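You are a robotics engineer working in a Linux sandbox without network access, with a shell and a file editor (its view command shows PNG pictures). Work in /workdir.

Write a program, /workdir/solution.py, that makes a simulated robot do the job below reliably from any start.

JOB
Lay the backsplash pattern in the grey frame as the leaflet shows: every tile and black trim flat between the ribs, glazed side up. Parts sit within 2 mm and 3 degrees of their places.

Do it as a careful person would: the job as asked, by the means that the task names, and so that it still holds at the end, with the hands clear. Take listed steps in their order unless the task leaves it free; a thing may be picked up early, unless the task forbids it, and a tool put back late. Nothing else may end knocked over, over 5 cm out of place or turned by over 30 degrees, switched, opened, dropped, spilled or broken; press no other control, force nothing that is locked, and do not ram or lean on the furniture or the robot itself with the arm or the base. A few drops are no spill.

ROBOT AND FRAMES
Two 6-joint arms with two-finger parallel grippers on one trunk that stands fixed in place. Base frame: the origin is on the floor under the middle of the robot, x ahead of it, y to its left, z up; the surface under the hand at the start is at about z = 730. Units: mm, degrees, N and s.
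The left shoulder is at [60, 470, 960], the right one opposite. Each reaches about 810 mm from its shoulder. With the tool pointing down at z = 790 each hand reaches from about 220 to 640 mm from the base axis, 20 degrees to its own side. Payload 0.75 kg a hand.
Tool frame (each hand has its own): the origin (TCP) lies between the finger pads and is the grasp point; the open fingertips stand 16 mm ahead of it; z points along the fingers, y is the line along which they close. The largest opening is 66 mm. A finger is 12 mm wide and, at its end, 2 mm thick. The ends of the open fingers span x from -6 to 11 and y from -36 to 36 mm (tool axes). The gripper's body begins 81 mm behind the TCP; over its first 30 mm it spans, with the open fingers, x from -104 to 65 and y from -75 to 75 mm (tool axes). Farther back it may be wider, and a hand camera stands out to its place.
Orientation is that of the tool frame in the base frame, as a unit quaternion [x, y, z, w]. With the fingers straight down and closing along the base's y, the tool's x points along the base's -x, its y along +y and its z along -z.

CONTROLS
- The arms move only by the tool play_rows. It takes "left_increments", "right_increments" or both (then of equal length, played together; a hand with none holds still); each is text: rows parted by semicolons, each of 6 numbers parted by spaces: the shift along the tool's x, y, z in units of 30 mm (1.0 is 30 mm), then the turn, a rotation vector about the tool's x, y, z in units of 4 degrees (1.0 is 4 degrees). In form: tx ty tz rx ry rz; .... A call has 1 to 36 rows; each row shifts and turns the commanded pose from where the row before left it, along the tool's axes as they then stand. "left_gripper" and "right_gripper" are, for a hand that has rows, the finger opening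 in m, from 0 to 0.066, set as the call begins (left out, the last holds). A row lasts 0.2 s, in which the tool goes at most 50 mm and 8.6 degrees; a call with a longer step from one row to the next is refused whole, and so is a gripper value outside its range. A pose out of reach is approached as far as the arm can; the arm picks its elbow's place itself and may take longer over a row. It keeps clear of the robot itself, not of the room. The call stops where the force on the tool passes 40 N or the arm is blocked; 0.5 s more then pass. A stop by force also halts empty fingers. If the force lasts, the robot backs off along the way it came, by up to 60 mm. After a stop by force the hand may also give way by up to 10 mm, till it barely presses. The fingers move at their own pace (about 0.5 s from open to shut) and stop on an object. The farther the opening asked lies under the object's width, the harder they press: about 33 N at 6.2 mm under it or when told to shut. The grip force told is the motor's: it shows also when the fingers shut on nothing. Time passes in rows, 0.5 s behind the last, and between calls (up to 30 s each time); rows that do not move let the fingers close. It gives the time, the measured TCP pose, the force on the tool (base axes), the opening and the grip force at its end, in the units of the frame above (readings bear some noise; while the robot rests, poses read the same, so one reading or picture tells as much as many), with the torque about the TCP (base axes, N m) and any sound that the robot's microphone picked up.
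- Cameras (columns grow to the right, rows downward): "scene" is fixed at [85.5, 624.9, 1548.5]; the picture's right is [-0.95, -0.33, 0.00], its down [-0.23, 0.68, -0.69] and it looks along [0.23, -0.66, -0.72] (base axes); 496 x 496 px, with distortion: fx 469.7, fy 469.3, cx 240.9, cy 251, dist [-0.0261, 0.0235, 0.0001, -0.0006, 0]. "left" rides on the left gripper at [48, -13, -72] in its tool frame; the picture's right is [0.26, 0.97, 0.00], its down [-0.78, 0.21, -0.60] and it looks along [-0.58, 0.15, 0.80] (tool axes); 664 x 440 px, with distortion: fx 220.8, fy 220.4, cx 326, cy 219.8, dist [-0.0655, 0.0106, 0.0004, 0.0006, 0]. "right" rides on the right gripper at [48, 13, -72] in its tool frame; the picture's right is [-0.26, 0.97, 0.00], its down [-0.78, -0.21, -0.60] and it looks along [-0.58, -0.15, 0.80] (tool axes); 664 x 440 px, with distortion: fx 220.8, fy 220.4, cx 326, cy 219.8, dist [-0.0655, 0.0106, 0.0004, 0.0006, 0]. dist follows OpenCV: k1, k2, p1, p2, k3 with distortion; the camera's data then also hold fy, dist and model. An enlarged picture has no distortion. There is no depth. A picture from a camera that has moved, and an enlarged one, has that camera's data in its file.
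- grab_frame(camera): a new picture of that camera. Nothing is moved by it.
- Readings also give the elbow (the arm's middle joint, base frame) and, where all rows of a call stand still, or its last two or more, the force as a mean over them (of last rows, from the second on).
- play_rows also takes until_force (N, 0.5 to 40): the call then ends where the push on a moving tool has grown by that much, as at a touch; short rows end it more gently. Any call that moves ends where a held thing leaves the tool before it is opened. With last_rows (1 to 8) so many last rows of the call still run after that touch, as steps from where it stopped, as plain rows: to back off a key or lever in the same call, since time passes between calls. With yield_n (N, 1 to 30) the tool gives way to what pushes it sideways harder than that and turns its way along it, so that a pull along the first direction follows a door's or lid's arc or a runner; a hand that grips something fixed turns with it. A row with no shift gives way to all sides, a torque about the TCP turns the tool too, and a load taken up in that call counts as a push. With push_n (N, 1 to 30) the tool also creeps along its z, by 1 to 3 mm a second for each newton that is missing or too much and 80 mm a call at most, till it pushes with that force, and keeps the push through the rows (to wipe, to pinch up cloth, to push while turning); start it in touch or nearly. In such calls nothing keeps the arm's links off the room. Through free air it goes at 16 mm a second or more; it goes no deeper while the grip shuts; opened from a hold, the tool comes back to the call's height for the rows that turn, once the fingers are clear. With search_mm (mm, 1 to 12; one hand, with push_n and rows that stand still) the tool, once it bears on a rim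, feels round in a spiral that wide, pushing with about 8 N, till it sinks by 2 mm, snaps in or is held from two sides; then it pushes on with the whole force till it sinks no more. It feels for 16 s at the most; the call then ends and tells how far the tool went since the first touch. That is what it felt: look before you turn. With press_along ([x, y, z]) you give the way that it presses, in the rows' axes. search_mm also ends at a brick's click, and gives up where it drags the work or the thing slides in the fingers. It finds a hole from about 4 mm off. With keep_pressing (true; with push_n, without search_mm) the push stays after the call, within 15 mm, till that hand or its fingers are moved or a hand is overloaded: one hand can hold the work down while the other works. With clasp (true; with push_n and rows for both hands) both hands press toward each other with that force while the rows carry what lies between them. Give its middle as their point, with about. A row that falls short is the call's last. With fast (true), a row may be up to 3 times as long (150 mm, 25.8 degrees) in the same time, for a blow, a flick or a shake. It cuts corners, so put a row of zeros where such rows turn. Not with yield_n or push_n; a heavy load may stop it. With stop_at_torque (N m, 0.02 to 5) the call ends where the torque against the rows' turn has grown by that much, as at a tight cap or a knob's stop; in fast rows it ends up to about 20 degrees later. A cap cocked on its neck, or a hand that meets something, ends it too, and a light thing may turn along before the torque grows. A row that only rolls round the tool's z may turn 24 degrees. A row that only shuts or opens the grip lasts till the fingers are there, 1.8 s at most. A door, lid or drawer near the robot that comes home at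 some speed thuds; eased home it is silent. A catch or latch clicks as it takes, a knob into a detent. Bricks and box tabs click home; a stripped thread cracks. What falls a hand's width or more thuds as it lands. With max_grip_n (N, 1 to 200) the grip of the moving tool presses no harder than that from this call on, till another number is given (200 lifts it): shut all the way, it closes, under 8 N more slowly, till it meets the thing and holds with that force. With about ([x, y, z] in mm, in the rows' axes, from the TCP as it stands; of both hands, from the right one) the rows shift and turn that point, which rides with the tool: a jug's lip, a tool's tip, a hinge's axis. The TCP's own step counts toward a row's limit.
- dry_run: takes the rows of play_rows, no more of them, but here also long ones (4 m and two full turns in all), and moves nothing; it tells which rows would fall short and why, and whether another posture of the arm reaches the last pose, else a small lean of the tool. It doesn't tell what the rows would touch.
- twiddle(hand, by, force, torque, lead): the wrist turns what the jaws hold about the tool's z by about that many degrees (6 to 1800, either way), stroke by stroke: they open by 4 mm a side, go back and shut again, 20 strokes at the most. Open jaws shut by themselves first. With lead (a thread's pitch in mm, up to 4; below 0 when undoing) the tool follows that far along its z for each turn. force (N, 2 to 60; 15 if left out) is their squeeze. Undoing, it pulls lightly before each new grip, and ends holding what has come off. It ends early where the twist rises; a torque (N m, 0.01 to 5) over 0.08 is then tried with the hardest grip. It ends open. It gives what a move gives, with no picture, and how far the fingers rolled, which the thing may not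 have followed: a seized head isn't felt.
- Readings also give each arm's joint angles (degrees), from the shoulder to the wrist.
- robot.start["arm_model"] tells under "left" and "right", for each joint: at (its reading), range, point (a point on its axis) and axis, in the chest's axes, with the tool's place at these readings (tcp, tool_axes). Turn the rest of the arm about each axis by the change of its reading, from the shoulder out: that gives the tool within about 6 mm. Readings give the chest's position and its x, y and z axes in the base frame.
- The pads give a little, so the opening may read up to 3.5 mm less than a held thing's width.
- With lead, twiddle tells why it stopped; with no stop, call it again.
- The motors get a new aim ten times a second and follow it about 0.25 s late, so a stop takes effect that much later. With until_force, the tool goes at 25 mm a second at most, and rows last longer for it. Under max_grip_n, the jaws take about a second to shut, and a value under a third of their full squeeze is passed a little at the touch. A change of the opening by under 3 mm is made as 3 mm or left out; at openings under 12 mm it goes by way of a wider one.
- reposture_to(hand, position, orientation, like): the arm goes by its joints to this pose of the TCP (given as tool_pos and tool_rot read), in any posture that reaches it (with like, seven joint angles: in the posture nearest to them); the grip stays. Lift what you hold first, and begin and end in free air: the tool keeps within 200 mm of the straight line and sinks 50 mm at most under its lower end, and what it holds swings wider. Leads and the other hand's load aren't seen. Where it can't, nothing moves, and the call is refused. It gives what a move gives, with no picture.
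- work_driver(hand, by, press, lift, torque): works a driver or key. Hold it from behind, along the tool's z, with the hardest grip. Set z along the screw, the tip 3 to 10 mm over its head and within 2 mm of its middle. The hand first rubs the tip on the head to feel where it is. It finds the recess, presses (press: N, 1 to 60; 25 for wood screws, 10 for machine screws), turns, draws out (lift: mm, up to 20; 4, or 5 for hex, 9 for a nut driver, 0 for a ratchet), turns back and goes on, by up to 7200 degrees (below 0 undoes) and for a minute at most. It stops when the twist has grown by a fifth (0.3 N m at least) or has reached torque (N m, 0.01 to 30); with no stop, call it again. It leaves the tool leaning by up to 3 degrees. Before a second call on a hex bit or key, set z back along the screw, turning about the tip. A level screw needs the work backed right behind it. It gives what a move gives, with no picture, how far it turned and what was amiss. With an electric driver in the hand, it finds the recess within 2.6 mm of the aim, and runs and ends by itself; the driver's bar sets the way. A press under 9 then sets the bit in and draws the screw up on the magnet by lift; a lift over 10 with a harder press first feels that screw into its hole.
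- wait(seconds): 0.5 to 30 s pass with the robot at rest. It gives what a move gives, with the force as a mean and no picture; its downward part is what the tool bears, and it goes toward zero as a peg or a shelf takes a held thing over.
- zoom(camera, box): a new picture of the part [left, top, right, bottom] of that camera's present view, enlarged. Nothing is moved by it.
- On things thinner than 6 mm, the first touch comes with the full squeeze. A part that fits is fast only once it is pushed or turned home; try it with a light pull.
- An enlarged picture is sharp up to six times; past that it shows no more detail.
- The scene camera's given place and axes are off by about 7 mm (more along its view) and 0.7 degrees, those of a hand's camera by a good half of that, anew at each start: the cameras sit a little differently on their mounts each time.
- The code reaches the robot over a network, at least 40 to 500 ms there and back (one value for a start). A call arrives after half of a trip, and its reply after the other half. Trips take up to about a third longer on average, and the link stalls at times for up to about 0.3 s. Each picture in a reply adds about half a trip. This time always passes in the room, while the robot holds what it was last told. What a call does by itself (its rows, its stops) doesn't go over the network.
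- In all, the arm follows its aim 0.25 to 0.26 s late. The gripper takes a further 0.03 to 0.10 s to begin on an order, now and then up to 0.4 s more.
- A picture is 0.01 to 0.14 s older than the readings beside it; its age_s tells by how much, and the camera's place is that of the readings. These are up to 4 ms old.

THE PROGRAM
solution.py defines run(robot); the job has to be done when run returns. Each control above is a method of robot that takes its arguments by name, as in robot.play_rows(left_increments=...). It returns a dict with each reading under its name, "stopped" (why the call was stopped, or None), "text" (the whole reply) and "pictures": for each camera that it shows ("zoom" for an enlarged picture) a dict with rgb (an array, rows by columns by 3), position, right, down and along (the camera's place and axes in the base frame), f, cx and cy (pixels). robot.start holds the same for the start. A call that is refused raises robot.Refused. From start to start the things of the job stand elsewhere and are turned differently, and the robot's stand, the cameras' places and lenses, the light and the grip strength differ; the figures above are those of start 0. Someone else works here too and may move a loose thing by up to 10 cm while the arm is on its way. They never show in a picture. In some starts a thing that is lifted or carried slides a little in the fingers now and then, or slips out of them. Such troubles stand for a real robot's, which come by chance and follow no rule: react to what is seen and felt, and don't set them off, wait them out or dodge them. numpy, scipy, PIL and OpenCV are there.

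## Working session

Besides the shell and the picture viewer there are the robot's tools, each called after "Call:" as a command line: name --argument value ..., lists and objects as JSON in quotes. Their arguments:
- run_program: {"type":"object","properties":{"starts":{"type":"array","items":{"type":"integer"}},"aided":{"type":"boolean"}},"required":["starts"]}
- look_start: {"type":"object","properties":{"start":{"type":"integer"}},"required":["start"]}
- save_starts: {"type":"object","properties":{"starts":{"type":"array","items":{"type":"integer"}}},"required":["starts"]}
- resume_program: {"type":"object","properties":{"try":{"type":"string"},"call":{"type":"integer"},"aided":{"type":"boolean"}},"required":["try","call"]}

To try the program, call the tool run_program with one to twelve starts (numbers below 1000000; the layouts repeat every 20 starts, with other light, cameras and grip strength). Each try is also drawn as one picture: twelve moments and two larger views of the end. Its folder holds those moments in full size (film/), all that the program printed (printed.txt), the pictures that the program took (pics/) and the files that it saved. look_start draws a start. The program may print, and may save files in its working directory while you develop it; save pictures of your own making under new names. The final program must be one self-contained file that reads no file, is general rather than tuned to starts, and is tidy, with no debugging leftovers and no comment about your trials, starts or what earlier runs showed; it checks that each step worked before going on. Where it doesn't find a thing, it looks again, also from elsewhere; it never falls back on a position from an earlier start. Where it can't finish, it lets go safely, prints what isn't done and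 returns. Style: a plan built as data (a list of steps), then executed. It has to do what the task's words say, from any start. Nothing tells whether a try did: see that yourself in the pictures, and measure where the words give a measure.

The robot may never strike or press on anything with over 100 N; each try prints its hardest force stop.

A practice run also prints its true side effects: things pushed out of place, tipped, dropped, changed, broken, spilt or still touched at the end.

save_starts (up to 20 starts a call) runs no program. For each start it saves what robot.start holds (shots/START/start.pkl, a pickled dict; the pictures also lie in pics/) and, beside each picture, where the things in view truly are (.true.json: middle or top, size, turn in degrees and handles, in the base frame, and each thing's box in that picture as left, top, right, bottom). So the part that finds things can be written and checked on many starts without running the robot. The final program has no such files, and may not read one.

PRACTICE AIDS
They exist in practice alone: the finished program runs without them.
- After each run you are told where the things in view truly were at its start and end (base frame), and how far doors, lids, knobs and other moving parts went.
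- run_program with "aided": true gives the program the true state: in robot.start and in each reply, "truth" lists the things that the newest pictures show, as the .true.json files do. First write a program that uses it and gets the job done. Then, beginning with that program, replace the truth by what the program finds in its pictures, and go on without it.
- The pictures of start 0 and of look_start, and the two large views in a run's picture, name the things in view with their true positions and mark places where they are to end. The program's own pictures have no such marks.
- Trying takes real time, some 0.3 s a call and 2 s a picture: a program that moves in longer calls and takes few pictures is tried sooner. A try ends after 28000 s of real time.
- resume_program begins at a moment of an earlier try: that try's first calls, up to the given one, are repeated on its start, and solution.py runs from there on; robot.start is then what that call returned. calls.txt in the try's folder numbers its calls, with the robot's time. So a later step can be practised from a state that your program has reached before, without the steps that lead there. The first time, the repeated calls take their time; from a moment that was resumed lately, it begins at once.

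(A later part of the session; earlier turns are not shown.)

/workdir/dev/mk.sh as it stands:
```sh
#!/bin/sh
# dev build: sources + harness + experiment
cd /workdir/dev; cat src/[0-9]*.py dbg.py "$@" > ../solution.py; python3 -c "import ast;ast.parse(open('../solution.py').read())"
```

```bash
cd /workdir/dev; cat src/70_hand.py src/80_run.py; cat dbg.py e30.py
```

```text
# ---------------------------------------------------------------- handling

class Hand:
    """An arm at work on one step toward filling a place."""

    def __init__(self, cell, step, place, failures):
        self.cell, self.step, self.part, self.place, self.failures = cell, step, step.part, place, failures
        self.arm = cell.use(step.arm.side)
        self.frame, self.origin, self.in_tool = cell.frame, None, None

    def work(self):
        part = self.part
        if not part.stray and (part.is_trim or self.step.action == "shove"):
            self.cell.inspect(part, spread(10, 8, 1, 0.1, 0.1, 3), self.arm.side, slants=(0,))
        part.pose = part.pose @ motion(rz=self.step.turn)
        part.fallen *= -1 if self.step.turn == 180 else 1
        getattr(self, self.step.action)()

    @property
    def holds(self):
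        return abs(self.arm.opening - (self.part.size[1] - 1)) < 2.5 + abs(self.step.grip.roll) / 8

    def tool_for(self, pose):
        return pose @ inv(self.in_tool)

    def grasp(self, height=0.0):
        return self.part.pose @ motion(z=height) @ self.step.grip.tool

    def follow(self):
        if self.in_tool is not None:
            self.part.pose = self.arm.pose @ self.in_tool

    def move(self, *waypoints, **options):
        stopped = self.arm.move(*waypoints, **options)
        self.follow()
        if stopped:
            raise Failure(f"the {self.arm.side} arm stopped: {stopped}")

    def carry(self, goal):
        """Carries the part just above all that lies on the board, and short of the leaflet."""
        tops = [apply(other.pose, other.corners())[:, 2].max() for other in self.cell.others(self.part)]
        load = np.vstack([apply(self.in_tool, self.part.corners()), HAND_UNDERSIDE])
        farthest = max(self.cell.board[0, 3], self.cell.frame[0, 3]) + BOARD_AHEAD
        try:
            self.cell.travel(self.arm, goal, height=max(tops) + CARRY_CLEARANCE, load=load, farthest=farthest)
        finally:
            self.follow()

    def fit(self, view, pose, doubt):
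        """The pose in the camera of the part, which lies in the hand's shadow."""
        if self.part.colour == "white":
            view = view.brightened(apply(pose, self.part.grid(-8)))
        return fit_part(view, self.part, pose, doubt, self.cell.others(self.part))

    def approach(self):
        """Comes down toward the part, measuring it on the way. A trim is too narrow to show how far away it is, so
        the frame beside it is measured too."""
        cell, part = self.cell, self.part
        cell.travel(self.arm, self.grasp(PICK_HOVER), opening=max(self.step.grip.opening, part.size[1] + 8))
        for height, shift in ((PICK_HOVER, 8), (12, 3)):
            if height < PICK_HOVER:
                self.move(self.grasp(height))
            view = cell.look(self.arm, "pick")
            if part.is_trim or part.stray:
                cell.see_frame(view)
            tip = 0.7 + part.stray
            doubt = spread(3, shift, 0.6, 0.1, 0.15, 2) if part.is_trim else spread(shift, shift, 3, tip, tip, 3)
            fit = self.fit(view, view.from_base @ part.pose, doubt)
            say("part", fit.agreeing, fit.visible, "moved", twist(inv(view.from_base @ part.pose) @ fit.pose), fit.information[0, 0].round())  # DEV
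            if fit.support > 0.55 and fit.agreeing >= 20:
                part.pose = inv(view.from_base) @ fit.pose
            elif height == PICK_HOVER or fit.visible > 40:
                raise Failure("the part is no longer where it was seen")

    def come_down(self):
        self.part.stray = True
        self.arm.settle(self.grasp(), (2.5, 1.2, 2.0))
        say("grasp miss", twist(inv(self.grasp()) @ self.arm.pose))  # DEV
        if not self.arm.is_at(self.grasp(), (5.0, 2.5, 4.0)):
            self.failures[self.arm.side, self.step.grip] += 1
            raise Failure("the fingers did not come down beside the part")

    def take_hold(self):
        """Notes how the part sits between the shut fingers, whose pads line it up."""
        held = inv(self.arm.pose) @ self.part.pose
        self.in_tool = motion(held[0, 3], 0, held[2, 3], ry=np.degrees(np.arctan2(-held[0, 2], -held[2, 2]))) @ DOWN

    def pick(self):
        arm = self.arm
        self.approach()
        self.come_down()
        arm.grip(0)
        if not self.holds:
            self.failures[arm.side, self.step.grip] += 1
            raise Failure("the fingers did not get hold of the part")
        self.take_hold()
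        self.origin = arm.pose
        self.move(raised(arm.pose, 25))
        self.see_held(self.cell.look(arm, "lifted"), spread(2, 0.7, 1.2, 1, 1.2, 1))

    def see_held(self, view, doubt):
        """Corrects how the part sits between the fingers. A tile has slid farther than the doubt allows only if that
        fits the picture clearly better."""
        pose = view.from_tool @ self.in_tool
        fit = self.fit(view, pose, spread(1, 0.7, 0.3, 0.7, 0.7, 0.7) if self.part.is_trim else doubt)
        if fit.support < 0.88 and not self.part.is_trim:
            slid = self.fit(view, pose, spread(2, 0.7, 4, 1, 4, 1))
            fit = slid if slid.agreeing > fit.agreeing + 0.12 * slid.visible else fit
        say("held", fit.agreeing, fit.visible, "moved", twist(inv(view.from_tool @ self.in_tool) @ fit.pose), self.arm.opening)  # DEV
        if fit.support > 0.5:
            self.in_tool = inv(view.from_tool) @ fit.pose
        self.follow()

    def look(self, tag="", at_part=True):
        """Measures the frame, and the held part in the same picture; false if the frame does not show in it."""
        if not self.holds:
            raise Failure("the part has left the fingers")
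        view = self.cell.look(self.arm, tag)
        if at_part:
            self.see_held(view, spread(0.5, 0.4, 0.5, 0.4, 0.8, 0.4))
        frame = self.cell.see_frame(view)
        self.frame = self.cell.frame if frame is None else frame
        self.follow()
        return frame is not None

    def release(self):
        self.arm.grip(self.part.size[1] + (10 if self.part.is_trim else 8))
        self.in_tool = None
        self.arm.move(raised(self.arm.pose, 35), step=12, learn=0)

    def let_go(self):
        """After a failure: puts back what is still held, and comes clear."""
        if self.in_tool is not None and self.holds:
            with suppress(Failure):
                self.carry(raised(self.origin, LAY_HOVER))
                self.move(self.origin, step=6, learn=0)
        if self.in_tool is None:
            self.arm.move(raised(self.arm.pose, 3), learn=0)
        self.release()

    def set_down(self, pose):
        """Lowers the held part until it stands at this pose, and lets go."""
        self.carry(raised(self.tool_for(pose), LAY_HOVER))
        self.look("rest")
        self.arm.settle(raised(self.tool_for(pose), 6), (3.0, 2.0, 1.5), tries=2)
        self.move(raised(self.tool_for(pose), -1.5), learn=0, step=3)
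        self.release()
        self.part.pose = pose

    def put_down(self):
        self.pick()
        self.set_down(self.step.target)

    def clear_away(self):
        rest, hemmed_in = self.step.target
        self.pick()
        self.set_down(rest)
        self.cell.look_for(hemmed_in)

    def stand_up(self):
        """Holds a fallen trim out to the other hand, which takes it by its sides and puts it down upright."""
        cell, part, giver, (meeting, step) = self.cell, self.part, self.arm, self.step.target
        taker = step.arm
        self.pick()
        self.carry(shifted(giver.pose, MEETING + (40, 130 * SIDES[giver.side], -25) - giver.pose[:3, 3]))
        self.carry(self.tool_for(meeting))
        self.look("meeting")
        upright = part.pose @ by_glaze(part.fallen) @ motion(rz=step.turn)
        cell.travel(taker, upright @ step.grip.tool @ motion(z=-45), opening=40)
        cell.see_frame(cell.look(taker, "taker"))
        taker.move(upright @ step.grip.tool, step=8)
        say("taker miss", twist(inv(upright @ step.grip.tool) @ taker.pose), taker.adrift); cell.look(taker, "taking")  # DEV
        taker.grip(0)
        say("taker", taker.opening, giver.opening)  # DEV
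        if abs(taker.opening - step.part.size[1]) > 3:
            taker.back_off()
            cell.use(giver.side)
            raise Failure("the other hand did not get hold of the trim")
        self.arm, self.step, part.pose, part.fallen = taker, step, upright, 0
        self.take_hold()
        self.origin = self.tool_for(step.target)
        giver.back_off()
        cell.use(taker.side)
        self.look("taken")
        self.set_down(step.target)

    def shove(self):
        """Pushes the part along with the fingertips, and looks where it has got to."""
        cell, arm, part, distance = self.cell, self.arm, self.part, self.step.target
        ahead = part.pose[:3, 0] * np.sign(distance)
        self.failures["shove"] += 1
        cell.travel(arm, self.grasp(PICK_HOVER), opening=self.step.grip.opening)
        cell.see_frame(cell.look(arm, "shove"))
        self.come_down()
        end = shifted(self.grasp(), ahead * (abs(distance) + RUN_UP))
        self.move(shifted(end, -ahead * min(abs(distance), 12)), step=5, learn=0)
        self.move(end, step=2, learn=0)
        say("shoved", twist(inv(end) @ arm.pose)[:3], arm.lead)  # DEV
        self.move(shifted(arm.pose, -4 * ahead), shifted(arm.pose, (0, 0, 35) - 8 * ahead), step=8, learn=0)
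        part.pose = shifted(part.pose, ahead * abs(distance)) @ motion(rz=-self.step.turn)
        seat = part.nearest_turn(cell.frame @ self.place.pose)
        if norm((part.pose - seat)[:3, 3]) < 12:
            part.pose = seat
            cell.check_seat(part, self.place, side=arm.side, along=abs(distance) / 6)
        else:
            cell.inspect(part, spread(10, 10, 3, 0.1 if part.is_trim else 4, 2, 8), arm.side)

    def tool_at(self, gap):
        return self.tool_for(self.frame @ self.step.target.pose(self.part, gap))

    def gap(self):
        """How far the part is from home in its corner of the ribs: along, across and above."""
        entry = self.step.target
        corner = entry.corner(self.part)
        edge = np.array([corner, corner * (-1, 1, 1)])
        gaps = (apply(inv(self.frame @ entry.seat) @ self.part.pose, edge) - edge) * (*-entry.toward, 1)
        if self.part.is_trim:
            return gaps.mean(0) - (0, 0, self.part.size[0] / 2 * np.radians(entry.pitch))
        return np.array([gaps[0, 0], gaps[:, 1].max(), gaps[:, 2].min()])

    def land(self):
        """Lowers the part beside its corner of the ribs."""
        slack = self.step.target.slack
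        self.arm.settle(self.tool_at((*slack, 9)), (1.5, 2.0, 0.8), tries=3)
        self.follow()
        say("gap above", self.gap())  # DEV
        self.move(self.tool_at((*slack, 0.5)), step=4, learn=0)
        self.look("landed", at_part=not self.part.is_trim)
        say("gap landed", self.gap(), twist(inv(self.frame @ self.step.target.pose(self.part, (0, 0, 0))) @ self.part.pose)[3:], self.arm.lead)  # DEV

    def insert_tile(self):
        """Lands a tile and slides it home in small steps, barely touching. True once a picture shows it there."""
        self.land()
        home, urge = np.array([0.5, 0.5, 2.2]), np.zeros(3)
        for _ in range(10):
            gap = self.gap()
            if gap[:2].min() < -3:
                return False
            if np.all(gap < home):
                self.look("seated")
                say("gap seated", self.gap())  # DEV
                if np.all(self.gap() < home + 0.3) and self.gap()[:2].min() > -3:
                    return True
                continue
            apart = gap > home
            aim = np.where(apart, np.maximum(gap - 3, -0.7) - urge, np.clip(gap, -1.3, 0) - 0.2)
            aim[2] = min(0.8 - urge[2], max(gap[2], -1) + 0.5)
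            if gap[2] > 4 and urge[2] < 2:
                aim[:2] = np.clip(gap[:2], 1.2, self.step.target.slack)
            self.move(self.tool_at(aim), step=3, learn=0)
            stuck = apart & (self.gap() > gap - 0.4)
            urge = np.where(stuck, np.minimum(urge + 0.8, 3.2), urge * apart / 2)
            home += 0.15 * stuck
            say("gap", self.gap(), "aimed", aim, twist(inv(self.frame @ self.step.target.pose(self.part, gap)) @ self.part.pose)[3:], self.arm.lead)  # DEV
        return False

    def insert_trim(self):
        """Lands a trim and draws it across, against the inner rib. True if it has sunk in there."""
        along = self.step.target.slack[0]
        self.move(self.tool_at((*self.step.target.slack, LAY_HOVER + 14)))
        self.land()
        for across, height in ((-3, -1), (-4.5, -2), (-6, -2)):
            self.move(self.tool_at((along, 2, height)), self.tool_at((along, across, height)), step=1.5, learn=0)
            say("gap across", self.gap(), twist(inv(self.frame @ self.step.target.seat) @ self.part.pose), self.arm.lead)  # DEV
            home = -2.5 < self.gap()[1] < 2.2 and self.gap()[2] < 2.2
            if home:
                break
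        self.arm.relax()
        return home

    def lookout(self):
        """The tool's pose above the place. A trim is held farther in, where it stands out against the tiles."""
        along, across = self.step.target.slack
        if not self.part.is_trim:
            return self.tool_at((along, across, LAY_HOVER))
        poses = [self.tool_at((along, inward, LAY_HOVER + 18)) for inward in (-40, -25, 0)]
        usable = (pose for pose in poses if self.arm.reaches(pose, 1) and clear_of_trunk(self.arm, pose, 14))
        return next(usable, poses[-1])

    def lay(self):
        """Puts the part into its place, lets go and looks how it lies."""
        cell, part, entry = self.cell, self.part, self.step.target
        self.pick()
        for attempt in range(2):
            if part.is_trim or not attempt:
                self.carry(self.lookout())
                if not self.look("hover"):
                    raise Failure("the frame is no longer where it was seen")
            if self.insert_trim() if part.is_trim else self.insert_tile():
                break
        self.release()
        self.failures[self.arm.side, entry.direction] += 1
        self.failures["shove"] = 0
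        if part.is_trim:
            part.pose = cell.frame @ replace(entry, roll=0).pose(part, (entry.slack[0], 0, 0))
            cell.check_seat(part, self.place, side=self.arm.side, along=4)
        else:
            part.pose = cell.frame @ entry.seat
            cell.check_seat(part, self.place, cell.look(self.arm, "laid"), self.arm.side)


# ---------------------------------------------------------------- the plan

def fill(cell, place):
    """Brings a part to this place, and starts afresh from whatever goes wrong on the way."""
    failures, trouble = Counter(), "it does not lie flat"
    while not cell.is_filled(place):
        failures["rounds"] += 1
        if failures["rounds"] > 16:
            raise Failure(trouble)
        step = Planner(list(cell.arms.values()), cell.frame, cell.board, cell.parts, failures).next_step(place)
        if step is None:
            failures["plan"] += 1
            if failures["plan"] > 2:
                raise Failure(f"no part for the {place.name} is within reach")
            cell.look_for(*(part for part in cell.parts if part.kind == place.kind and not part.place))
            continue
        g = step.grip; say("STEP", place.name, step.action, step.arm.side, f"{g.lean}/{g.roll}/{g.offset}/{g.depth}", "call", cell.robot.n, (step.target.toward, step.target.roll, round(heading(step.target.seat)), step.target.slack[0]) if step.action == "lay" else step.target if step.action == "shove" else "")  # DEV
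        hand = Hand(cell, step, place, failures)
        try:
            hand.work()
        except (Failure, cell.robot.Refused) as failure:
            trouble = str(failure)
            print(f"{place.name}: {trouble}")
            hand.let_go()
            cell.look_for(step.part)


def fill_outward(cell, places):
    """Fills a row from the robot's midline outward, so that the places hardest to reach have no neighbours yet."""
    for place in sorted(places, key=lambda place: abs((cell.frame @ place.pose)[1, 3])):
        fill(cell, place)


def check_pattern(cell):
    """Looks at every laid part once more, and lays again any that is out of its place."""
    for place in PLACES:
        part = next(part for part in cell.parts if part.place == place)
        try:
            if cell.check_seat(part, place, None if part.is_trim else cell.look_at(part.pose[:3, 3], 140)):
                continue
        except Failure:
            cell.look_for(part)
        fill(cell, place)


PLAN = [("find the frame", Cell.calibrate, ()),
        ("find the parts", Cell.survey, ()),
        ("lay the far row of tiles", fill_outward, (LEAFLET[0],)),
        *((f"lay the {place.name}", fill, (place,)) for place in itertools.chain(*LEAFLET[1:])),
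        ("check the pattern", check_pattern, ())]


def run(robot):
    cell = Cell(robot)
    for number, (name, action, arguments) in enumerate(PLAN):
        try:
            action(cell, *arguments)
            checkpoint(cell, number)  # DEV
        except (Failure, robot.Refused) as failure:
            print(f"Could not {name}: {failure}. Not done: {', '.join(step[0] for step in PLAN[number:])}.")
            break
    for arm in cell.arms.values():
        arm.travel(parking(arm.side))

# ---- development harness (not part of the final program)
import pickle as _pk, time as _tm, traceback as _tb, copy as _cp
np.set_printoptions(precision=2,suppress=True,linewidth=200)
import builtins as _b, re as _re
_F=[]
def print(*a):
    if not _F: _F.append(open('dbg.txt','w',buffering=1))
    _F[0].write(_re.sub(r'np.float\d+','',' '.join(map(str,a)))+'\n')
class Logged:
    drop=None
    def __init__(s,robot,n0=0):
        s._r=robot;s.start=robot.start;s.Refused=robot.Refused;s.log=[('start',{},s._strip(robot.start),0)];s.n=n0;s.last=robot.start
    def _strip(s,r):
        r=dict(r)
        if r.get('pictures'): r['pictures']={k:{a:b for a,b in p.items() if a!='rgb'} for k,p in r['pictures'].items()}
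        return r
    def __getattr__(s,name):
        if name.startswith('_'): raise AttributeError(name)
        def f(**kw):
            if name=='play_rows' and s.drop:
                (side,frac,op),s.drop=s.drop,None;key=side+'_increments';rows=kw[key].split(';');k=int(frac*(len(rows)-2))+1
                if len(rows)>2:
                    r=f(**{**kw,key:';'.join(rows[:k])})
                    if r['stopped']: return r
                    r=dict(f(**{key:';'.join(rows[k:k+2]),side+'_gripper':min(op,66)/1000}));r['stopped']='INJECTED drop';return r
            t=_tm.time();s.n+=1;r=getattr(s._r,name)(**kw);s.log.append((name,dict(kw),s._strip(r),_tm.time()-t))
            if 'left_tool_pos' in r: s.last=r
            if r.get('stopped'): print('   [stopped]',r['stopped'])
            return r
        return f
    def __reduce__(s): return (dict,())
NOTES=[]
def note(robot,tag,**kw): NOTES.append(dict(n=robot.n,tag=tag,**_cp.deepcopy(kw)))
main=run
def run(robot):
    r=Logged(robot);t=_tm.time()
    try: main(r)
    except Exception: print(_tb.format_exc())
    _b.print('calls',r.n,'s',round(_tm.time()-t));print('calls',r.n,'real s',round(_tm.time()-t),'robot s',r.last['time_s'])
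    _pk.dump((r.log,NOTES),open('log.pkl','wb'))
def say(*a): print('  ',*a)
def snap(cell,arm,tag):
    note(cell.robot,tag,side=arm.side,off=arm.offsets,me=arm.mount_error,grey=arm.grey,frame=cell.frame,cov=cell.calibration.covariance,
         parts=[(p.colour,p.shape,p.pose,p.place and p.place.name,p.seat,p.fallen,p.stray) for p in cell.parts])
def truth(cell,part,cellpose):
    t=next((l[2]['truth'] for l in cell.robot.log[::-1] if l[2].get('truth')),None)
    if not t or part.is_trim: return ''
    f=[x for l in cell.robot.log for x in l[2].get('truth') or [] if 'frame' in x['name']][-1]
    F=motion(*f['centre'][:2],754,rz=wrap(f['yaw']+90,180));C=F@cellpose
    c=[x for x in t if 'tile' in x['name']]
    if not c: return 'no truth'
    x=min(c,key=lambda x:norm(np.subtract(x['centre'][:2],C[:2,3])))
    return f"TRUE {apply(inv(C),x['centre'])+(0,0,6)} yaw {wrap(x['yaw']-heading(C),90):.0f} tilt {x['tilt']} frame {f['centre'][:2]} {f['yaw']}"
def checkpoint(cell,name):
    _pk.dump(dict(n=cell.robot.n,arms={h:{k:v for k,v in a.__dict__.items() if k!='robot'} for h,a in cell.arms.items()},fs=cell.calibration.frame_state,cov=cell.calibration.covariance,
      parts=[(p.colour,p.shape,p.pose,p.place and p.place.name,p.seat,p.fallen,p.stray) for p in cell.parts]),open(f'cp_{name}.pkl','wb'));print('checkpoint',name,'call',cell.robot.n)
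def restore(robot,path):
    d=_pk.load(open(path,'rb'));robot.start=_pk.load(open('/workdir/shots/0/start.pkl','rb'));c=Cell(robot);pl={p.name:p for p in itertools.chain(*LEAFLET)}
    for h,a in d['arms'].items(): c.arms[h].__dict__.update(a)
    c.calibration.frame_state=d['fs'];c.calibration.covariance=d['cov'];c.parts=[Part(a,b,p,*r,place=pl.get(n),seat=s) for a,b,p,n,s,*r in d['parts']];c.board=motion(*c.frame[:3,3])
    for a in c.arms.values():
        a.adrift=True
    return c
def restore_note(robot,folder,n):
    """state as at the picture of call n of that try (resume from that call)"""
    log,notes=_pk.load(open(f'/workdir/runs/{folder}/log.pkl','rb'));robot.n=n;at=[l[2] for l in log[:n+1+len(log)-1-notes[-1]['n'] if 0 else n+1] if 'left_tool_pos' in l[2]][-1]
    robot.start=dict(_pk.load(open('/workdir/shots/0/start.pkl','rb')),**{k:v for k,v in at.items() if k!='pictures'});c=Cell(robot);pl={p.name:p for p in PLACES};robot.last=robot.start
    for h,a in c.arms.items():
        nt=[x for x in notes if x['side']==h and x['n']<=n][-1];a.offsets=nt['off'].copy();a.mount_error=nt['me'].copy();a.grey=nt['grey'];a.adrift=True
    nt=[x for x in notes if x['n']<=n][-1];c.calibration.frame_state=np.r_[nt['frame'][:3,3],heading(nt['frame'])];c.calibration.covariance=nt['cov']
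    nt2=[x for x in notes if x['n']>n][0]
    c.parts=[Part(a,b,p,*r,place=pl.get(m),seat=s) for a,b,p,m,s,*r in nt2['parts']];c.board=motion(*c.frame[:3,3])
    return c
def where(arm,tag): print('      ',tag,'tip',apply(arm.pose,TIP),'tilt %.1f'%tilt(arm.pose),'lead',arm.lead,'F',arm.robot.last[arm.side+'_ft_force'],arm.opening)
def scene_zoom(robot,p,half=24):
    c=_pk.load(open('/workdir/shots/3/start.pkl','rb'))['pictures']['scene'];d=np.asarray(p)-c['position'];x,y,z=(d@np.array(c[k]) for k in('right','down','along'))
    u,v=x/z*c['f']+c['cx'],y/z*c['f']+c['cy'];robot.zoom(camera='scene',box=[int(u-half),int(v-half),int(u+half),int(v+half)])

_carry=Hand.carry;DROPPED=set();RNG=[];P_TILE,P_TRIM=0.1,0.75
def carry(self,goal):
    if not RNG: RNG.append(np.random.default_rng(int(self.cell.robot.start['pictures']['left']['rgb'].sum())))
    if self.place.name not in DROPPED and RNG[0].random()<(P_TRIM if self.part.is_trim else P_TILE):
        DROPPED.add(self.place.name);self.cell.robot.drop=(self.arm.side,RNG[0].random(),self.part.size[1]+14)
    _carry(self,goal)
Hand.carry=carry
def main(robot):
    cell=Cell(robot);bad=0
    for number,(name,action,arguments) in enumerate(PLAN):
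        try:
            action(cell,*arguments);checkpoint(cell,number)
        except (Failure,robot.Refused) as f:
            print('Could not',name,f);bad+=1
            break
        except StopIteration: break
    for arm in cell.arms.values(): arm.travel(parking(arm.side))
```

```bash
cd /workdir/dev; ./mk.sh; cp -r src src_old9
```

```text
(no output)
```

Call:
run_program --starts '[2020,2027,2034,2037,2041,2042,2043,2044,2045,2046,2049,2051]' --aided true

```text
start 2020: the program ran to its end; ended at 1232 s after 814 calls; force stops 0; side effects: none; picture: runs/038_start2020/film.png
truly, at the start (base frame, mm): setting frame middle [405.0, -60.0, 750.0], turned -90.0 degrees; long tile middle [355.0, 179.0, 748.0], turned 3.0 degrees; long tile middle [355.0, 345.0, 748.0], turned -2.0 degrees; long tile middle [473.0, 262.0, 748.0], turned 0.0 degrees; long tile middle [237.0, 179.0, 748.0], turned 2.0 degrees; square tile middle [396.0, -371.0, 748.0], turned -119.0 degrees; long tile middle [355.0, 262.0, 748.0], turned 3.0 degrees; long tile middle [473.0, 179.0, 748.0], turned -2.0 degrees; long tile middle [237.0, 262.0, 748.0], turned 0.0 degrees; long tile middle [473.0, 345.0, 748.0], turned 2.0 degrees; square tile middle [315.0, -465.0, 748.0], turned -93.0 degrees; square tile middle [235.0, -385.0, 748.0], turned -87.0 degrees; square tile middle [395.0, -465.0, 748.0], turned -92.0 degrees; square tile middle [485.0, -373.0, 748.0], turned 118.0 degrees; square tile middle [235.0, -465.0, 748.0], turned -88.0 degrees; square tile middle [475.0, -465.0, 748.0], turned -93.0 degrees
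truly, at the end (base frame, mm): setting frame middle [405.0, -60.0, 750.0], turned -90.0 degrees; long tile middle [333.0, -12.0, 760.0], turned -90.0 degrees; long tile middle [357.0, -83.0, 760.0], turned 180.0 degrees; long tile middle [357.0, 60.0, 760.0], turned 0.0 degrees; long tile middle [333.0, -156.0, 760.0], turned 90.0 degrees; square tile middle [381.0, -132.0, 760.0], turned -90.0 degrees; long tile middle [429.0, -108.0, 760.0], turned -90.0 degrees; long tile middle [405.0, -36.0, 760.0], turned 0.0 degrees; long tile middle [405.0, -180.0, 760.0], turned -1.0 degrees; long tile middle [429.0, 36.0, 760.0], turned -89.0 degrees; square tile middle [381.0, 12.0, 760.0], turned 0.0 degrees; square tile middle [477.0, -180.0, 760.0], turned 0.0 degrees; square tile middle [477.0, 12.0, 760.0], turned 0.0 degrees; square tile middle [477.0, -36.0, 760.0], turned 90.0 degrees; square tile middle [477.0, -84.0, 760.0], turned 0.0 degrees; square tile middle [477.0, -132.0, 760.0], turned 0.0 degrees
calls 814 s 1628

start 2027: the program ran to its end; ended at 1502 s after 874 calls; force stops 0; side effects: none; picture: runs/038_start2027/film.png
truly, at the start (base frame, mm): setting frame middle [555.0, 90.0, 750.0], turned -90.0 degrees; long tile middle [505.0, 329.0, 748.0], turned 3.0 degrees; long tile middle [505.0, 495.0, 748.0], turned -2.0 degrees; long tile middle [623.0, 412.0, 748.0], turned 0.0 degrees; long tile middle [387.0, 329.0, 748.0], turned 2.0 degrees; square tile middle [545.0, -235.0, 748.0], turned -93.0 degrees; long tile middle [505.0, 412.0, 748.0], turned 3.0 degrees; long tile middle [623.0, 329.0, 748.0], turned -2.0 degrees; long tile middle [387.0, 412.0, 748.0], turned 0.0 degrees; long tile middle [623.0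, 495.0, 748.0], turned 2.0 degrees; square tile middle [465.0, -315.0, 748.0], turned -93.0 degrees; square tile middle [370.0, -230.0, 748.0], turned -27.0 degrees; square tile middle [545.0, -315.0, 748.0], turned -92.0 degrees; square tile middle [625.0, -235.0, 748.0], turned -90.0 degrees; square tile middle [385.0, -315.0, 748.0], turned -88.0 degrees; square tile middle [625.0, -315.0, 748.0], turned -93.0 degrees
truly, at the end (base frame, mm): setting frame middle [555.0, 90.0, 750.0], turned -90.0 degrees; long tile middle [579.0, 186.0, 760.0], turned -90.0 degrees; long tile middle [555.0, -30.0, 760.0], turned 180.0 degrees; long tile middle [507.0, 66.0, 760.0], turned 0.0 degrees; long tile middle [483.0, -6.0, 760.0], turned -90.0 degrees; square tile middle [531.0, 18.0, 760.0], turned 0.0 degrees; long tile middle [483.0, 138.0, 760.0], turned -90.0 degrees; long tile middle [555.0, 114.0, 760.0], turned 0.0 degrees; long tile middle [508.0, 210.0, 760.0], turned 0.0 degrees; long tile middle [579.0, 42.0, 760.0], turned -90.0 degrees; square tile middle [531.0, 162.0, 760.0], turned 1.0 degrees; square tile middle [627.0, 66.0, 760.0], turned 0.0 degrees; square tile middle [627.0, 17.0, 760.0], turned 0.0 degrees; square tile middle [627.0, -30.0, 760.0], turned -90.0 degrees; square tile middle [627.0, 114.0, 760.0], turned 0.0 degrees; square tile middle [627.0, 161.0, 760.0], turned 0.0 degrees
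calls 874 s 1970

start 2034: the program ran to its end; ended at 4693 s after 2217 calls; force stops 0; side effects: tl long trim1 on the floor; picture: runs/038_start2034/film.png
truly, at the start (base frame, mm): setting frame middle [505.0, 40.0, 750.0], turned -90.0 degrees; long tile middle [455.0, 279.0, 748.0], turned 3.0 degrees; long tile middle [455.0, 445.0, 748.0], turned -2.0 degrees; long tile middle [573.0, 362.0, 748.0], turned 0.0 degrees; long tile middle [337.0, 279.0, 748.0], turned 2.0 degrees; square tile middle [495.0, -285.0, 748.0], turned -93.0 degrees; long tile middle [455.0, 362.0, 748.0], turned 3.0 degrees; long tile middle [573.0, 279.0, 748.0], turned -2.0 degrees; long tile middle [337.0, 362.0, 748.0], turned 0.0 degrees; long tile middle [573.0, 445.0, 748.0], turned 2.0 degrees; square tile middle [415.0, -365.0, 748.0], turned -93.0 degrees; square tile middle [335.0, -285.0, 748.0], turned -87.0 degrees; square tile middle [495.0, -365.0, 748.0], turned -92.0 degrees; square tile middle [575.0, -285.0, 748.0], turned -90.0 degrees; square tile middle [331.0, -378.0, 748.0], turned -144.0 degrees; square tile middle [575.0, -365.0, 748.0], turned -93.0 degrees
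truly, at the end (base frame, mm): setting frame middle [506.0, 40.0, 750.0], turned -90.0 degrees; long tile middle [530.0, 136.0, 760.0], turned -90.0 degrees; long tile middle [458.0, 16.0, 760.0], turned -180.0 degrees; long tile middle [458.0, 160.0, 760.0], turned 0.0 degrees; long tile middle [434.0, -56.0, 760.0], turned -89.0 degrees; square tile middle [482.0, 112.0, 760.0], turned 0.0 degrees; long tile middle [530.0, -8.0, 760.0], turned -90.0 degrees; long tile middle [506.0, 65.0, 760.0], turned 0.0 degrees; long tile middle [506.0, -80.0, 760.0], turned 180.0 degrees; long tile middle [434.0, 88.0, 760.0], turned -89.0 degrees; square tile middle [482.0, -32.0, 760.0], turned -90.0 degrees; square tile middle [578.0, -80.0, 760.0], turned -90.0 degrees; square tile middle [578.0, 112.0, 760.0], turned 1.0 degrees; square tile middle [577.0, 17.0, 760.0], turned -90.0 degrees; square tile middle [577.0, 160.0, 760.0], turned -180.0 degrees; square tile middle [578.0, -31.0, 760.0], turned -90.0 degrees
calls 2217 s 4885

start 2037: the program ran to its end; ended at 1761 s after 812 calls; force stops 7, the hardest at 48 N; side effects: none; picture: runs/038_start2037/film.png
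truly, at the start (base frame, mm): setting frame middle [555.0, 40.0, 750.0], turned -90.0 degrees; long tile middle [505.0, 279.0, 748.0], turned 3.0 degrees; long tile middle [505.0, 445.0, 748.0], turned -2.0 degrees; long tile middle [623.0, 362.0, 748.0], turned 0.0 degrees; long tile middle [387.0, 279.0, 748.0], turned 2.0 degrees; square tile middle [564.0, -278.0, 748.0], turned -171.0 degrees; long tile middle [505.0, 362.0, 748.0], turned 3.0 degrees; long tile middle [623.0, 279.0, 748.0], turned -2.0 degrees; long tile middle [387.0, 362.0, 748.0], turned 0.0 degrees; long tile middle [623.0, 445.0, 748.0], turned 2.0 degrees; square tile middle [468.0, -375.0, 748.0], turned -43.0 degrees; square tile middle [367.0, -294.0, 748.0], turned 127.0 degrees; square tile middle [545.0, -365.0, 748.0], turned -92.0 degrees; square tile middle [645.0, -278.0, 748.0], turned -98.0 degrees; square tile middle [385.0, -365.0, 748.0], turned -88.0 degrees; square tile middle [625.0, -365.0, 748.0], turned -93.0 degrees
truly, at the end (base frame, mm): setting frame middle [555.0, 40.0, 750.0], turned -90.0 degrees; long tile middle [505.0, 279.0, 748.0], turned 3.0 degrees; long tile middle [505.0, 445.0, 748.0], turned -2.0 degrees; long tile middle [623.0, 362.0, 748.0], turned 0.0 degrees; long tile middle [387.0, 279.0, 748.0], turned 2.0 degrees; square tile middle [564.0, -278.0, 748.0], turned -171.0 degrees; long tile middle [505.0, 362.0, 748.0], turned 3.0 degrees; long tile middle [623.0, 279.0, 748.0], turned -2.0 degrees; long tile middle [387.0, 362.0, 748.0], turned 0.0 degrees; long tile middle [623.0, 445.0, 748.0], turned 2.0 degrees; square tile middle [468.0, -375.0, 748.0], turned -43.0 degrees; square tile middle [367.0, -294.0, 748.0], turned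 127.0 degrees; square tile middle [545.0, -365.0, 748.0], turned -92.0 degrees; square tile middle [645.0, -278.0, 748.0], turned -98.0 degrees; square tile middle [385.0, -365.0, 748.0], turned -88.0 degrees; square tile middle [625.0, -365.0, 748.0], turned -93.0 degrees
calls 812 s 1780

start 2041: the program ran to its end; ended at 1977 s after 1313 calls; force stops 0; side effects: none; picture: runs/038_start2041/film.png
truly, at the start (base frame, mm): setting frame middle [505.0, -10.0, 750.0], turned -90.0 degrees; long tile middle [455.0, 229.0, 748.0], turned 3.0 degrees; long tile middle [436.0, 404.0, 748.0], turned -75.0 degrees; long tile middle [573.0, 312.0, 748.0], turned 0.0 degrees; long tile middle [337.0, 229.0, 748.0], turned 2.0 degrees; square tile middle [495.0, -335.0, 748.0], turned -93.0 degrees; long tile middle [455.0, 312.0, 748.0], turned 3.0 degrees; long tile middle [573.0, 229.0, 748.0], turned -2.0 degrees; long tile middle [337.0, 312.0, 748.0], turned 0.0 degrees; long tile middle [573.0, 395.0, 748.0], turned 2.0 degrees; square tile middle [415.0, -415.0, 748.0], turned -93.0 degrees; square tile middle [335.0, -335.0, 748.0], turned -87.0 degrees; square tile middle [495.0, -415.0, 748.0], turned -92.0 degrees; square tile middle [575.0, -335.0, 748.0], turned -90.0 degrees; square tile middle [323.0, -420.0, 748.0], turned -116.0 degrees; square tile middle [575.0, -415.0, 748.0], turned -93.0 degrees
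truly, at the end (base frame, mm): setting frame middle [508.0, -13.0, 750.0], turned -90.0 degrees; long tile middle [437.0, 36.0, 760.0], turned -90.0 degrees; long tile middle [460.0, -37.0, 760.0], turned 179.0 degrees; long tile middle [461.0, 106.0, 760.0], turned 0.0 degrees; long tile middle [435.0, -109.0, 760.0], turned -90.0 degrees; square tile middle [484.0, 59.0, 760.0], turned -1.0 degrees; long tile middle [532.0, -61.0, 760.0], turned -90.0 degrees; long tile middle [508.0, 11.0, 760.0], turned 0.0 degrees; long tile middle [507.0, -134.0, 760.0], turned 179.0 degrees; long tile middle [532.0, 82.0, 760.0], turned -91.0 degrees; square tile middle [483.0, -85.0, 760.0], turned -91.0 degrees; square tile middle [581.0, 107.0, 760.0], turned 0.0 degrees; square tile middle [580.0, 58.0, 760.0], turned -1.0 degrees; square tile middle [580.0, 10.0, 760.0], turned -90.0 degrees; square tile middle [579.0, -134.0, 760.0], turned -91.0 degrees; square tile middle [579.0, -86.0, 760.0], turned -90.0 degrees
calls 1313 s 2861

start 2042: the program ran to its end; ended at 1260 s after 763 calls; force stops 0; side effects: none; picture: runs/038_start2042/film.png
truly, at the start (base frame, mm): setting frame middle [455.0, 90.0, 750.0], turned -90.0 degrees; long tile middle [405.0, 329.0, 748.0], turned 3.0 degrees; long tile middle [405.0, 495.0, 748.0], turned -2.0 degrees; long tile middle [523.0, 412.0, 748.0], turned 0.0 degrees; long tile middle [287.0, 329.0, 748.0], turned 2.0 degrees; square tile middle [445.0, -235.0, 748.0], turned -93.0 degrees; long tile middle [405.0, 412.0, 748.0], turned 3.0 degrees; long tile middle [523.0, 329.0, 748.0], turned -2.0 degrees; long tile middle [287.0, 412.0, 748.0], turned 0.0 degrees; long tile middle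 [537.0, 497.0, 748.0], turned -7.0 degrees; square tile middle [365.0, -315.0, 748.0], turned -93.0 degrees; square tile middle [268.0, -226.0, 748.0], turned 174.0 degrees; square tile middle [445.0, -315.0, 748.0], turned -92.0 degrees; square tile middle [525.0, -235.0, 748.0], turned -90.0 degrees; square tile middle [285.0, -315.0, 748.0], turned -88.0 degrees; square tile middle [525.0, -315.0, 748.0], turned -93.0 degrees
truly, at the end (base frame, mm): setting frame middle [455.0, 89.0, 750.0], turned -90.0 degrees; long tile middle [383.0, 138.0, 760.0], turned -90.0 degrees; long tile middle [407.0, 66.0, 760.0], turned 0.0 degrees; long tile middle [407.0, 210.0, 760.0], turned 0.0 degrees; long tile middle [383.0, -6.0, 760.0], turned -90.0 degrees; square tile middle [431.0, 162.0, 760.0], turned 0.0 degrees; long tile middle [479.0, 186.0, 760.0], turned -90.0 degrees; long tile middle [455.0, 114.0, 760.0], turned 0.0 degrees; long tile middle [454.0, -31.0, 760.0], turned 180.0 degrees; long tile middle [479.0, 41.0, 760.0], turned -91.0 degrees; square tile middle [431.0, 17.0, 760.0], turned -90.0 degrees; square tile middle [527.0, 161.0, 760.0], turned -90.0 degrees; square tile middle [526.0, -31.0, 760.0], turned -90.0 degrees; square tile middle [526.0, 17.0, 760.0], turned 0.0 degrees; square tile middle [527.0, 65.0, 760.0], turned -91.0 degrees; long trim middle [559.0, 89.0, 764.0], turned -90.0 degrees
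calls 763 s 1646

start 2043: the program ran to its end; ended at 1451 s after 840 calls; force stops 0; side effects: none; picture: runs/038_start2043/film.png
truly, at the start (base frame, mm): setting frame middle [405.0, 40.0, 750.0], turned -90.0 degrees; long tile middle [355.0, 279.0, 748.0], turned 3.0 degrees; long tile middle [355.0, 445.0, 748.0], turned -2.0 degrees; long tile middle [473.0, 362.0, 748.0], turned 0.0 degrees; long tile middle [237.0, 279.0, 748.0], turned 2.0 degrees; square tile middle [407.0, -271.0, 748.0], turned -122.0 degrees; long tile middle [355.0, 362.0, 748.0], turned 3.0 degrees; long tile middle [473.0, 279.0, 748.0], turned -2.0 degrees; long tile middle [237.0, 362.0, 748.0], turned 0.0 degrees; long tile middle [473.0, 445.0, 748.0], turned 2.0 degrees; square tile middle [315.0, -365.0, 748.0], turned -93.0 degrees; square tile middle [235.0, -285.0, 748.0], turned -87.0 degrees; square tile middle [395.0, -365.0, 748.0], turned -92.0 degrees; square tile middle [475.0, -285.0, 748.0], turned -90.0 degrees; square tile middle [235.0, -365.0, 748.0], turned -88.0 degrees; square tile middle [475.0, -365.0, 748.0], turned -93.0 degrees
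truly, at the end (base frame, mm): setting frame middle [405.0, 40.0, 750.0], turned -90.0 degrees; long tile middle [429.0, -8.0, 760.0], turned -90.0 degrees; long tile middle [357.0, 16.0, 760.0], turned 0.0 degrees; long tile middle [357.0, 160.0, 760.0], turned 0.0 degrees; long tile middle [333.0, -56.0, 760.0], turned -90.0 degrees; square tile middle [381.0, 112.0, 760.0], turned -90.0 degrees; long tile middle [333.0, 88.0, 760.0], turned -90.0 degrees; long tile middle [405.0, 64.0, 760.0], turned 0.0 degrees; long tile middle [405.0, -80.0, 760.0], turned 180.0 degrees; long tile middle [429.0, 136.0, 760.0], turned -90.0 degrees; square tile middle [381.0, -32.0, 760.0], turned 0.0 degrees; square tile middle [477.0, 160.0, 760.0], turned 0.0 degrees; square tile middle [477.0, 112.0, 760.0], turned 0.0 degrees; square tile middle [477.0, 16.0, 760.0], turned 0.0 degrees; square tile middle [477.0, -80.0, 760.0], turned 0.0 degrees; square tile middle [477.0, -32.0, 760.0], turned -90.0 degrees
calls 840 s 1833

start 2044: the program ran to its end; ended at 1292 s after 888 calls; force stops 0; side effects: none; picture: runs/038_start2044/film.png
truly, at the start (base frame, mm): setting frame middle [555.0, 90.0, 750.0], turned -90.0 degrees; long tile middle [505.0, 329.0, 748.0], turned 3.0 degrees; long tile middle [505.0, 495.0, 748.0], turned -2.0 degrees; long tile middle [635.0, 408.0, 748.0], turned -167.0 degrees; long tile middle [387.0, 329.0, 748.0], turned 2.0 degrees; square tile middle [551.0, -255.0, 748.0], turned -5.0 degrees; long tile middle [505.0, 412.0, 748.0], turned 3.0 degrees; long tile middle [623.0, 329.0, 748.0], turned -2.0 degrees; long tile middle [387.0, 412.0, 748.0], turned 0.0 degrees; long tile middle [623.0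, 495.0, 748.0], turned 2.0 degrees; square tile middle [465.0, -315.0, 748.0], turned -93.0 degrees; square tile middle [393.0, -247.0, 748.0], turned 46.0 degrees; square tile middle [539.0, -323.0, 748.0], turned -6.0 degrees; square tile middle [625.0, -235.0, 748.0], turned -90.0 degrees; square tile middle [385.0, -315.0, 748.0], turned -88.0 degrees; square tile middle [625.0, -315.0, 748.0], turned -93.0 degrees
truly, at the end (base frame, mm): setting frame middle [554.0, 91.0, 750.0], turned -90.0 degrees; long tile middle [578.0, 186.0, 760.0], turned -90.0 degrees; long tile middle [553.0, -29.0, 760.0], turned 180.0 degrees; long tile middle [506.0, 67.0, 760.0], turned -180.0 degrees; long tile middle [482.0, -5.0, 760.0], turned -90.0 degrees; square tile middle [529.0, 19.0, 760.0], turned 90.0 degrees; long tile middle [482.0, 139.0, 760.0], turned -90.0 degrees; long tile middle [554.0, 115.0, 760.0], turned 0.0 degrees; long tile middle [506.0, 211.0, 760.0], turned 0.0 degrees; long tile middle [578.0, 43.0, 760.0], turned -90.0 degrees; square tile middle [530.0, 163.0, 760.0], turned 0.0 degrees; square tile middle [625.0, 67.0, 760.0], turned 90.0 degrees; square tile middle [626.0, 19.0, 760.0], turned 91.0 degrees; square tile middle [626.0, -30.0, 760.0], turned -90.0 degrees; square tile middle [625.0, 115.0, 760.0], turned 0.0 degrees; square tile middle [625.0, 162.0, 760.0], turned 0.0 degrees
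calls 888 s 1721

start 2045: the program ran to its end; ended at 1291 s after 766 calls; force stops 0; side effects: none; picture: runs/038_start2045/film.png
truly, at the start (base frame, mm): setting frame middle [455.0, 40.0, 750.0], turned -90.0 degrees; long tile middle [405.0, 279.0, 748.0], turned 3.0 degrees; long tile middle [405.0, 445.0, 748.0], turned -2.0 degrees; long tile middle [523.0, 362.0, 748.0], turned 0.0 degrees; long tile middle [306.0, 274.0, 748.0], turned 88.0 degrees; square tile middle [445.0, -285.0, 748.0], turned -93.0 degrees; long tile middle [405.0, 362.0, 748.0], turned 3.0 degrees; long tile middle [523.0, 279.0, 748.0], turned -2.0 degrees; long tile middle [285.0, 376.0, 748.0], turned 177.0 degrees; long tile middle [523.0, 445.0, 748.0], turned 2.0 degrees; square tile middle [365.0, -365.0, 748.0], turned -93.0 degrees; square tile middle [289.0, -275.0, 748.0], turned 176.0 degrees; square tile middle [445.0, -365.0, 748.0], turned -92.0 degrees; square tile middle [540.0, -277.0, 748.0], turned -132.0 degrees; square tile middle [285.0, -365.0, 748.0], turned -88.0 degrees; square tile middle [525.0, -365.0, 748.0], turned -93.0 degrees
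truly, at the end (base frame, mm): setting frame middle [455.0, 40.0, 750.0], turned -90.0 degrees; long tile middle [383.0, 88.0, 760.0], turned -90.0 degrees; long tile middle [407.0, 16.0, 760.0], turned 0.0 degrees; long tile middle [408.0, 160.0, 760.0], turned 0.0 degrees; long tile middle [383.0, -56.0, 760.0], turned 90.0 degrees; square tile middle [431.0, 112.0, 760.0], turned -1.0 degrees; long tile middle [479.0, -8.0, 760.0], turned -90.0 degrees; long tile middle [455.0, 64.0, 760.0], turned 0.0 degrees; long tile middle [455.0, -80.0, 760.0], turned -1.0 degrees; long tile middle [479.0, 136.0, 760.0], turned -90.0 degrees; square tile middle [431.0, -32.0, 760.0], turned 0.0 degrees; square tile middle [527.0, 160.0, 760.0], turned -180.0 degrees; square tile middle [527.0, 111.0, 760.0], turned -90.0 degrees; square tile middle [527.0, 16.0, 760.0], turned -90.0 degrees; square tile middle [527.0, -80.0, 760.0], turned -90.0 degrees; square tile middle [527.0, -32.0, 760.0], turned -90.0 degrees
calls 766 s 1667

start 2046: the program ran to its end; ended at 1100 s after 698 calls; force stops 0; side effects: none; picture: runs/038_start2046/film.png
truly, at the start (base frame, mm): setting frame middle [405.0, -60.0, 750.0], turned -90.0 degrees; long tile middle [355.0, 179.0, 748.0], turned 3.0 degrees; long tile middle [355.0, 345.0, 748.0], turned -2.0 degrees; long tile middle [473.0, 262.0, 748.0], turned 0.0 degrees; long tile middle [237.0, 179.0, 748.0], turned 2.0 degrees; square tile middle [395.0, -385.0, 748.0], turned -93.0 degrees; long tile middle [355.0, 262.0, 748.0], turned 3.0 degrees; long tile middle [473.0, 179.0, 748.0], turned -2.0 degrees; long tile middle [237.0, 262.0, 748.0], turned 0.0 degrees; long tile middle [462.0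, 356.0, 748.0], turned -87.0 degrees; square tile middle [315.0, -465.0, 748.0], turned -93.0 degrees; square tile middle [235.0, -385.0, 748.0], turned -87.0 degrees; square tile middle [382.0, -474.0, 748.0], turned 114.0 degrees; square tile middle [475.0, -385.0, 748.0], turned -90.0 degrees; square tile middle [235.0, -465.0, 748.0], turned -88.0 degrees; square tile middle [475.0, -465.0, 748.0], turned -93.0 degrees
truly, at the end (base frame, mm): setting frame middle [405.0, -60.0, 750.0], turned -90.0 degrees; long tile middle [429.0, 36.0, 760.0], turned -90.0 degrees; long tile middle [357.0, -84.0, 760.0], turned 180.0 degrees; long tile middle [357.0, 60.0, 760.0], turned 0.0 degrees; long tile middle [333.0, -156.0, 760.0], turned 90.0 degrees; square tile middle [381.0, 12.0, 760.0], turned 0.0 degrees; long tile middle [333.0, -12.0, 760.0], turned -90.0 degrees; long tile middle [405.0, -36.0, 760.0], turned 0.0 degrees; long tile middle [405.0, -180.0, 760.0], turned 0.0 degrees; long tile middle [429.0, -108.0, 760.0], turned -90.0 degrees; square tile middle [381.0, -132.0, 760.0], turned -90.0 degrees; square tile middle [477.0, -180.0, 760.0], turned 0.0 degrees; square tile middle [477.0, -132.0, 760.0], turned -180.0 degrees; square tile middle [477.0, -36.0, 760.0], turned -90.0 degrees; square tile middle [477.0, -84.0, 760.0], turned 0.0 degrees; square tile middle [477.0, 11.0, 760.0], turned 0.0 degrees
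calls 698 s 1499

start 2049: the program ran to its end; ended at 1151 s after 679 calls; force stops 3, the hardest at 40 N; side effects: none; picture: runs/038_start2049/film.png
truly, at the start (base frame, mm): setting frame middle [505.0, 40.0, 750.0], turned -90.0 degrees; long tile middle [455.0, 279.0, 748.0], turned 3.0 degrees; long tile middle [455.0, 445.0, 748.0], turned -2.0 degrees; long tile middle [573.0, 362.0, 748.0], turned 0.0 degrees; long tile middle [337.0, 279.0, 748.0], turned 2.0 degrees; square tile middle [495.0, -285.0, 748.0], turned -93.0 degrees; long tile middle [455.0, 362.0, 748.0], turned 3.0 degrees; long tile middle [589.0, 280.0, 748.0], turned -167.0 degrees; long tile middle [337.0, 362.0, 748.0], turned 0.0 degrees; long tile middle [581.0, 442.0, 748.0], turned -32.0 degrees; square tile middle [415.0, -365.0, 748.0], turned -93.0 degrees; square tile middle [335.0, -285.0, 748.0], turned -87.0 degrees; square tile middle [495.0, -365.0, 748.0], turned -92.0 degrees; square tile middle [575.0, -285.0, 748.0], turned -90.0 degrees; square tile middle [335.0, -365.0, 748.0], turned -88.0 degrees; square tile middle [575.0, -365.0, 748.0], turned -93.0 degrees
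truly, at the end (base frame, mm): setting frame middle [505.0, 40.0, 750.0], turned -90.0 degrees; long tile middle [528.0, 136.0, 760.0], turned -90.0 degrees; long tile middle [456.0, 161.0, 760.0], turned 0.0 degrees; long tile middle [505.0, 65.0, 760.0], turned 0.0 degrees; long tile middle [432.0, -56.0, 760.0], turned -90.0 degrees; square tile middle [481.0, 112.0, 760.0], turned 0.0 degrees; long tile middle [432.0, 88.0, 760.0], turned -90.0 degrees; long tile middle [457.0, 16.0, 760.0], turned -180.0 degrees; long tile middle [504.0, -80.0, 760.0], turned 180.0 degrees; long tile middle [528.0, -7.0, 760.0], turned -90.0 degrees; square tile middle [480.0, -31.0, 760.0], turned 0.0 degrees; square tile middle [576.0, 160.0, 760.0], turned -90.0 degrees; square tile middle [576.0, 113.0, 760.0], turned 0.0 degrees; square tile middle [576.0, 16.0, 760.0], turned -90.0 degrees; square tile middle [576.0, -80.0, 760.0], turned -90.0 degrees; square tile middle [576.0, -32.0, 760.0], turned -90.0 degrees
calls 679 s 1544

start 2051: the program ran to its end; ended at 1177 s after 801 calls; force stops 0; side effects: none; picture: runs/038_start2051/film.png
truly, at the start (base frame, mm): setting frame middle [455.0, 90.0, 750.0], turned -90.0 degrees; long tile middle [405.0, 329.0, 748.0], turned 3.0 degrees; long tile middle [405.0, 495.0, 748.0], turned -2.0 degrees; long tile middle [523.0, 412.0, 748.0], turned 0.0 degrees; long tile middle [287.0, 329.0, 748.0], turned 2.0 degrees; square tile middle [457.0, -254.0, 748.0], turned -6.0 degrees; long tile middle [405.0, 412.0, 748.0], turned 3.0 degrees; long tile middle [523.0, 329.0, 748.0], turned -2.0 degrees; long tile middle [287.0, 412.0, 748.0], turned 0.0 degrees; long tile middle [536.0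, 508.0, 748.0], turned 153.0 degrees; square tile middle [365.0, -315.0, 748.0], turned -93.0 degrees; square tile middle [285.0, -235.0, 748.0], turned -87.0 degrees; square tile middle [445.0, -315.0, 748.0], turned -92.0 degrees; square tile middle [535.0, -249.0, 748.0], turned -6.0 degrees; square tile middle [285.0, -315.0, 748.0], turned -88.0 degrees; square tile middle [525.0, -315.0, 748.0], turned -93.0 degrees
truly, at the end (base frame, mm): setting frame middle [455.0, 89.0, 750.0], turned -90.0 degrees; long tile middle [383.0, 138.0, 760.0], turned -91.0 degrees; long tile middle [408.0, 66.0, 760.0], turned 0.0 degrees; long tile middle [407.0, 209.0, 760.0], turned 0.0 degrees; long tile middle [479.0, 42.0, 760.0], turned -90.0 degrees; square tile middle [432.0, 18.0, 760.0], turned 0.0 degrees; long tile middle [479.0, 186.0, 760.0], turned -90.0 degrees; long tile middle [455.0, 114.0, 760.0], turned 0.0 degrees; long tile middle [455.0, -30.0, 760.0], turned 180.0 degrees; long tile middle [383.0, -6.0, 760.0], turned 90.0 degrees; square tile middle [431.0, 162.0, 760.0], turned 0.0 degrees; square tile middle [527.0, 114.0, 760.0], turned 0.0 degrees; square tile middle [527.0, 162.0, 760.0], turned -91.0 degrees; square tile middle [527.0, -30.0, 760.0], turned 0.0 degrees; square tile middle [527.0, 210.0, 760.0], turned -90.0 degrees; square tile middle [527.0, 17.0, 760.0], turned 0.0 degrees
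calls 801 s 1651
```

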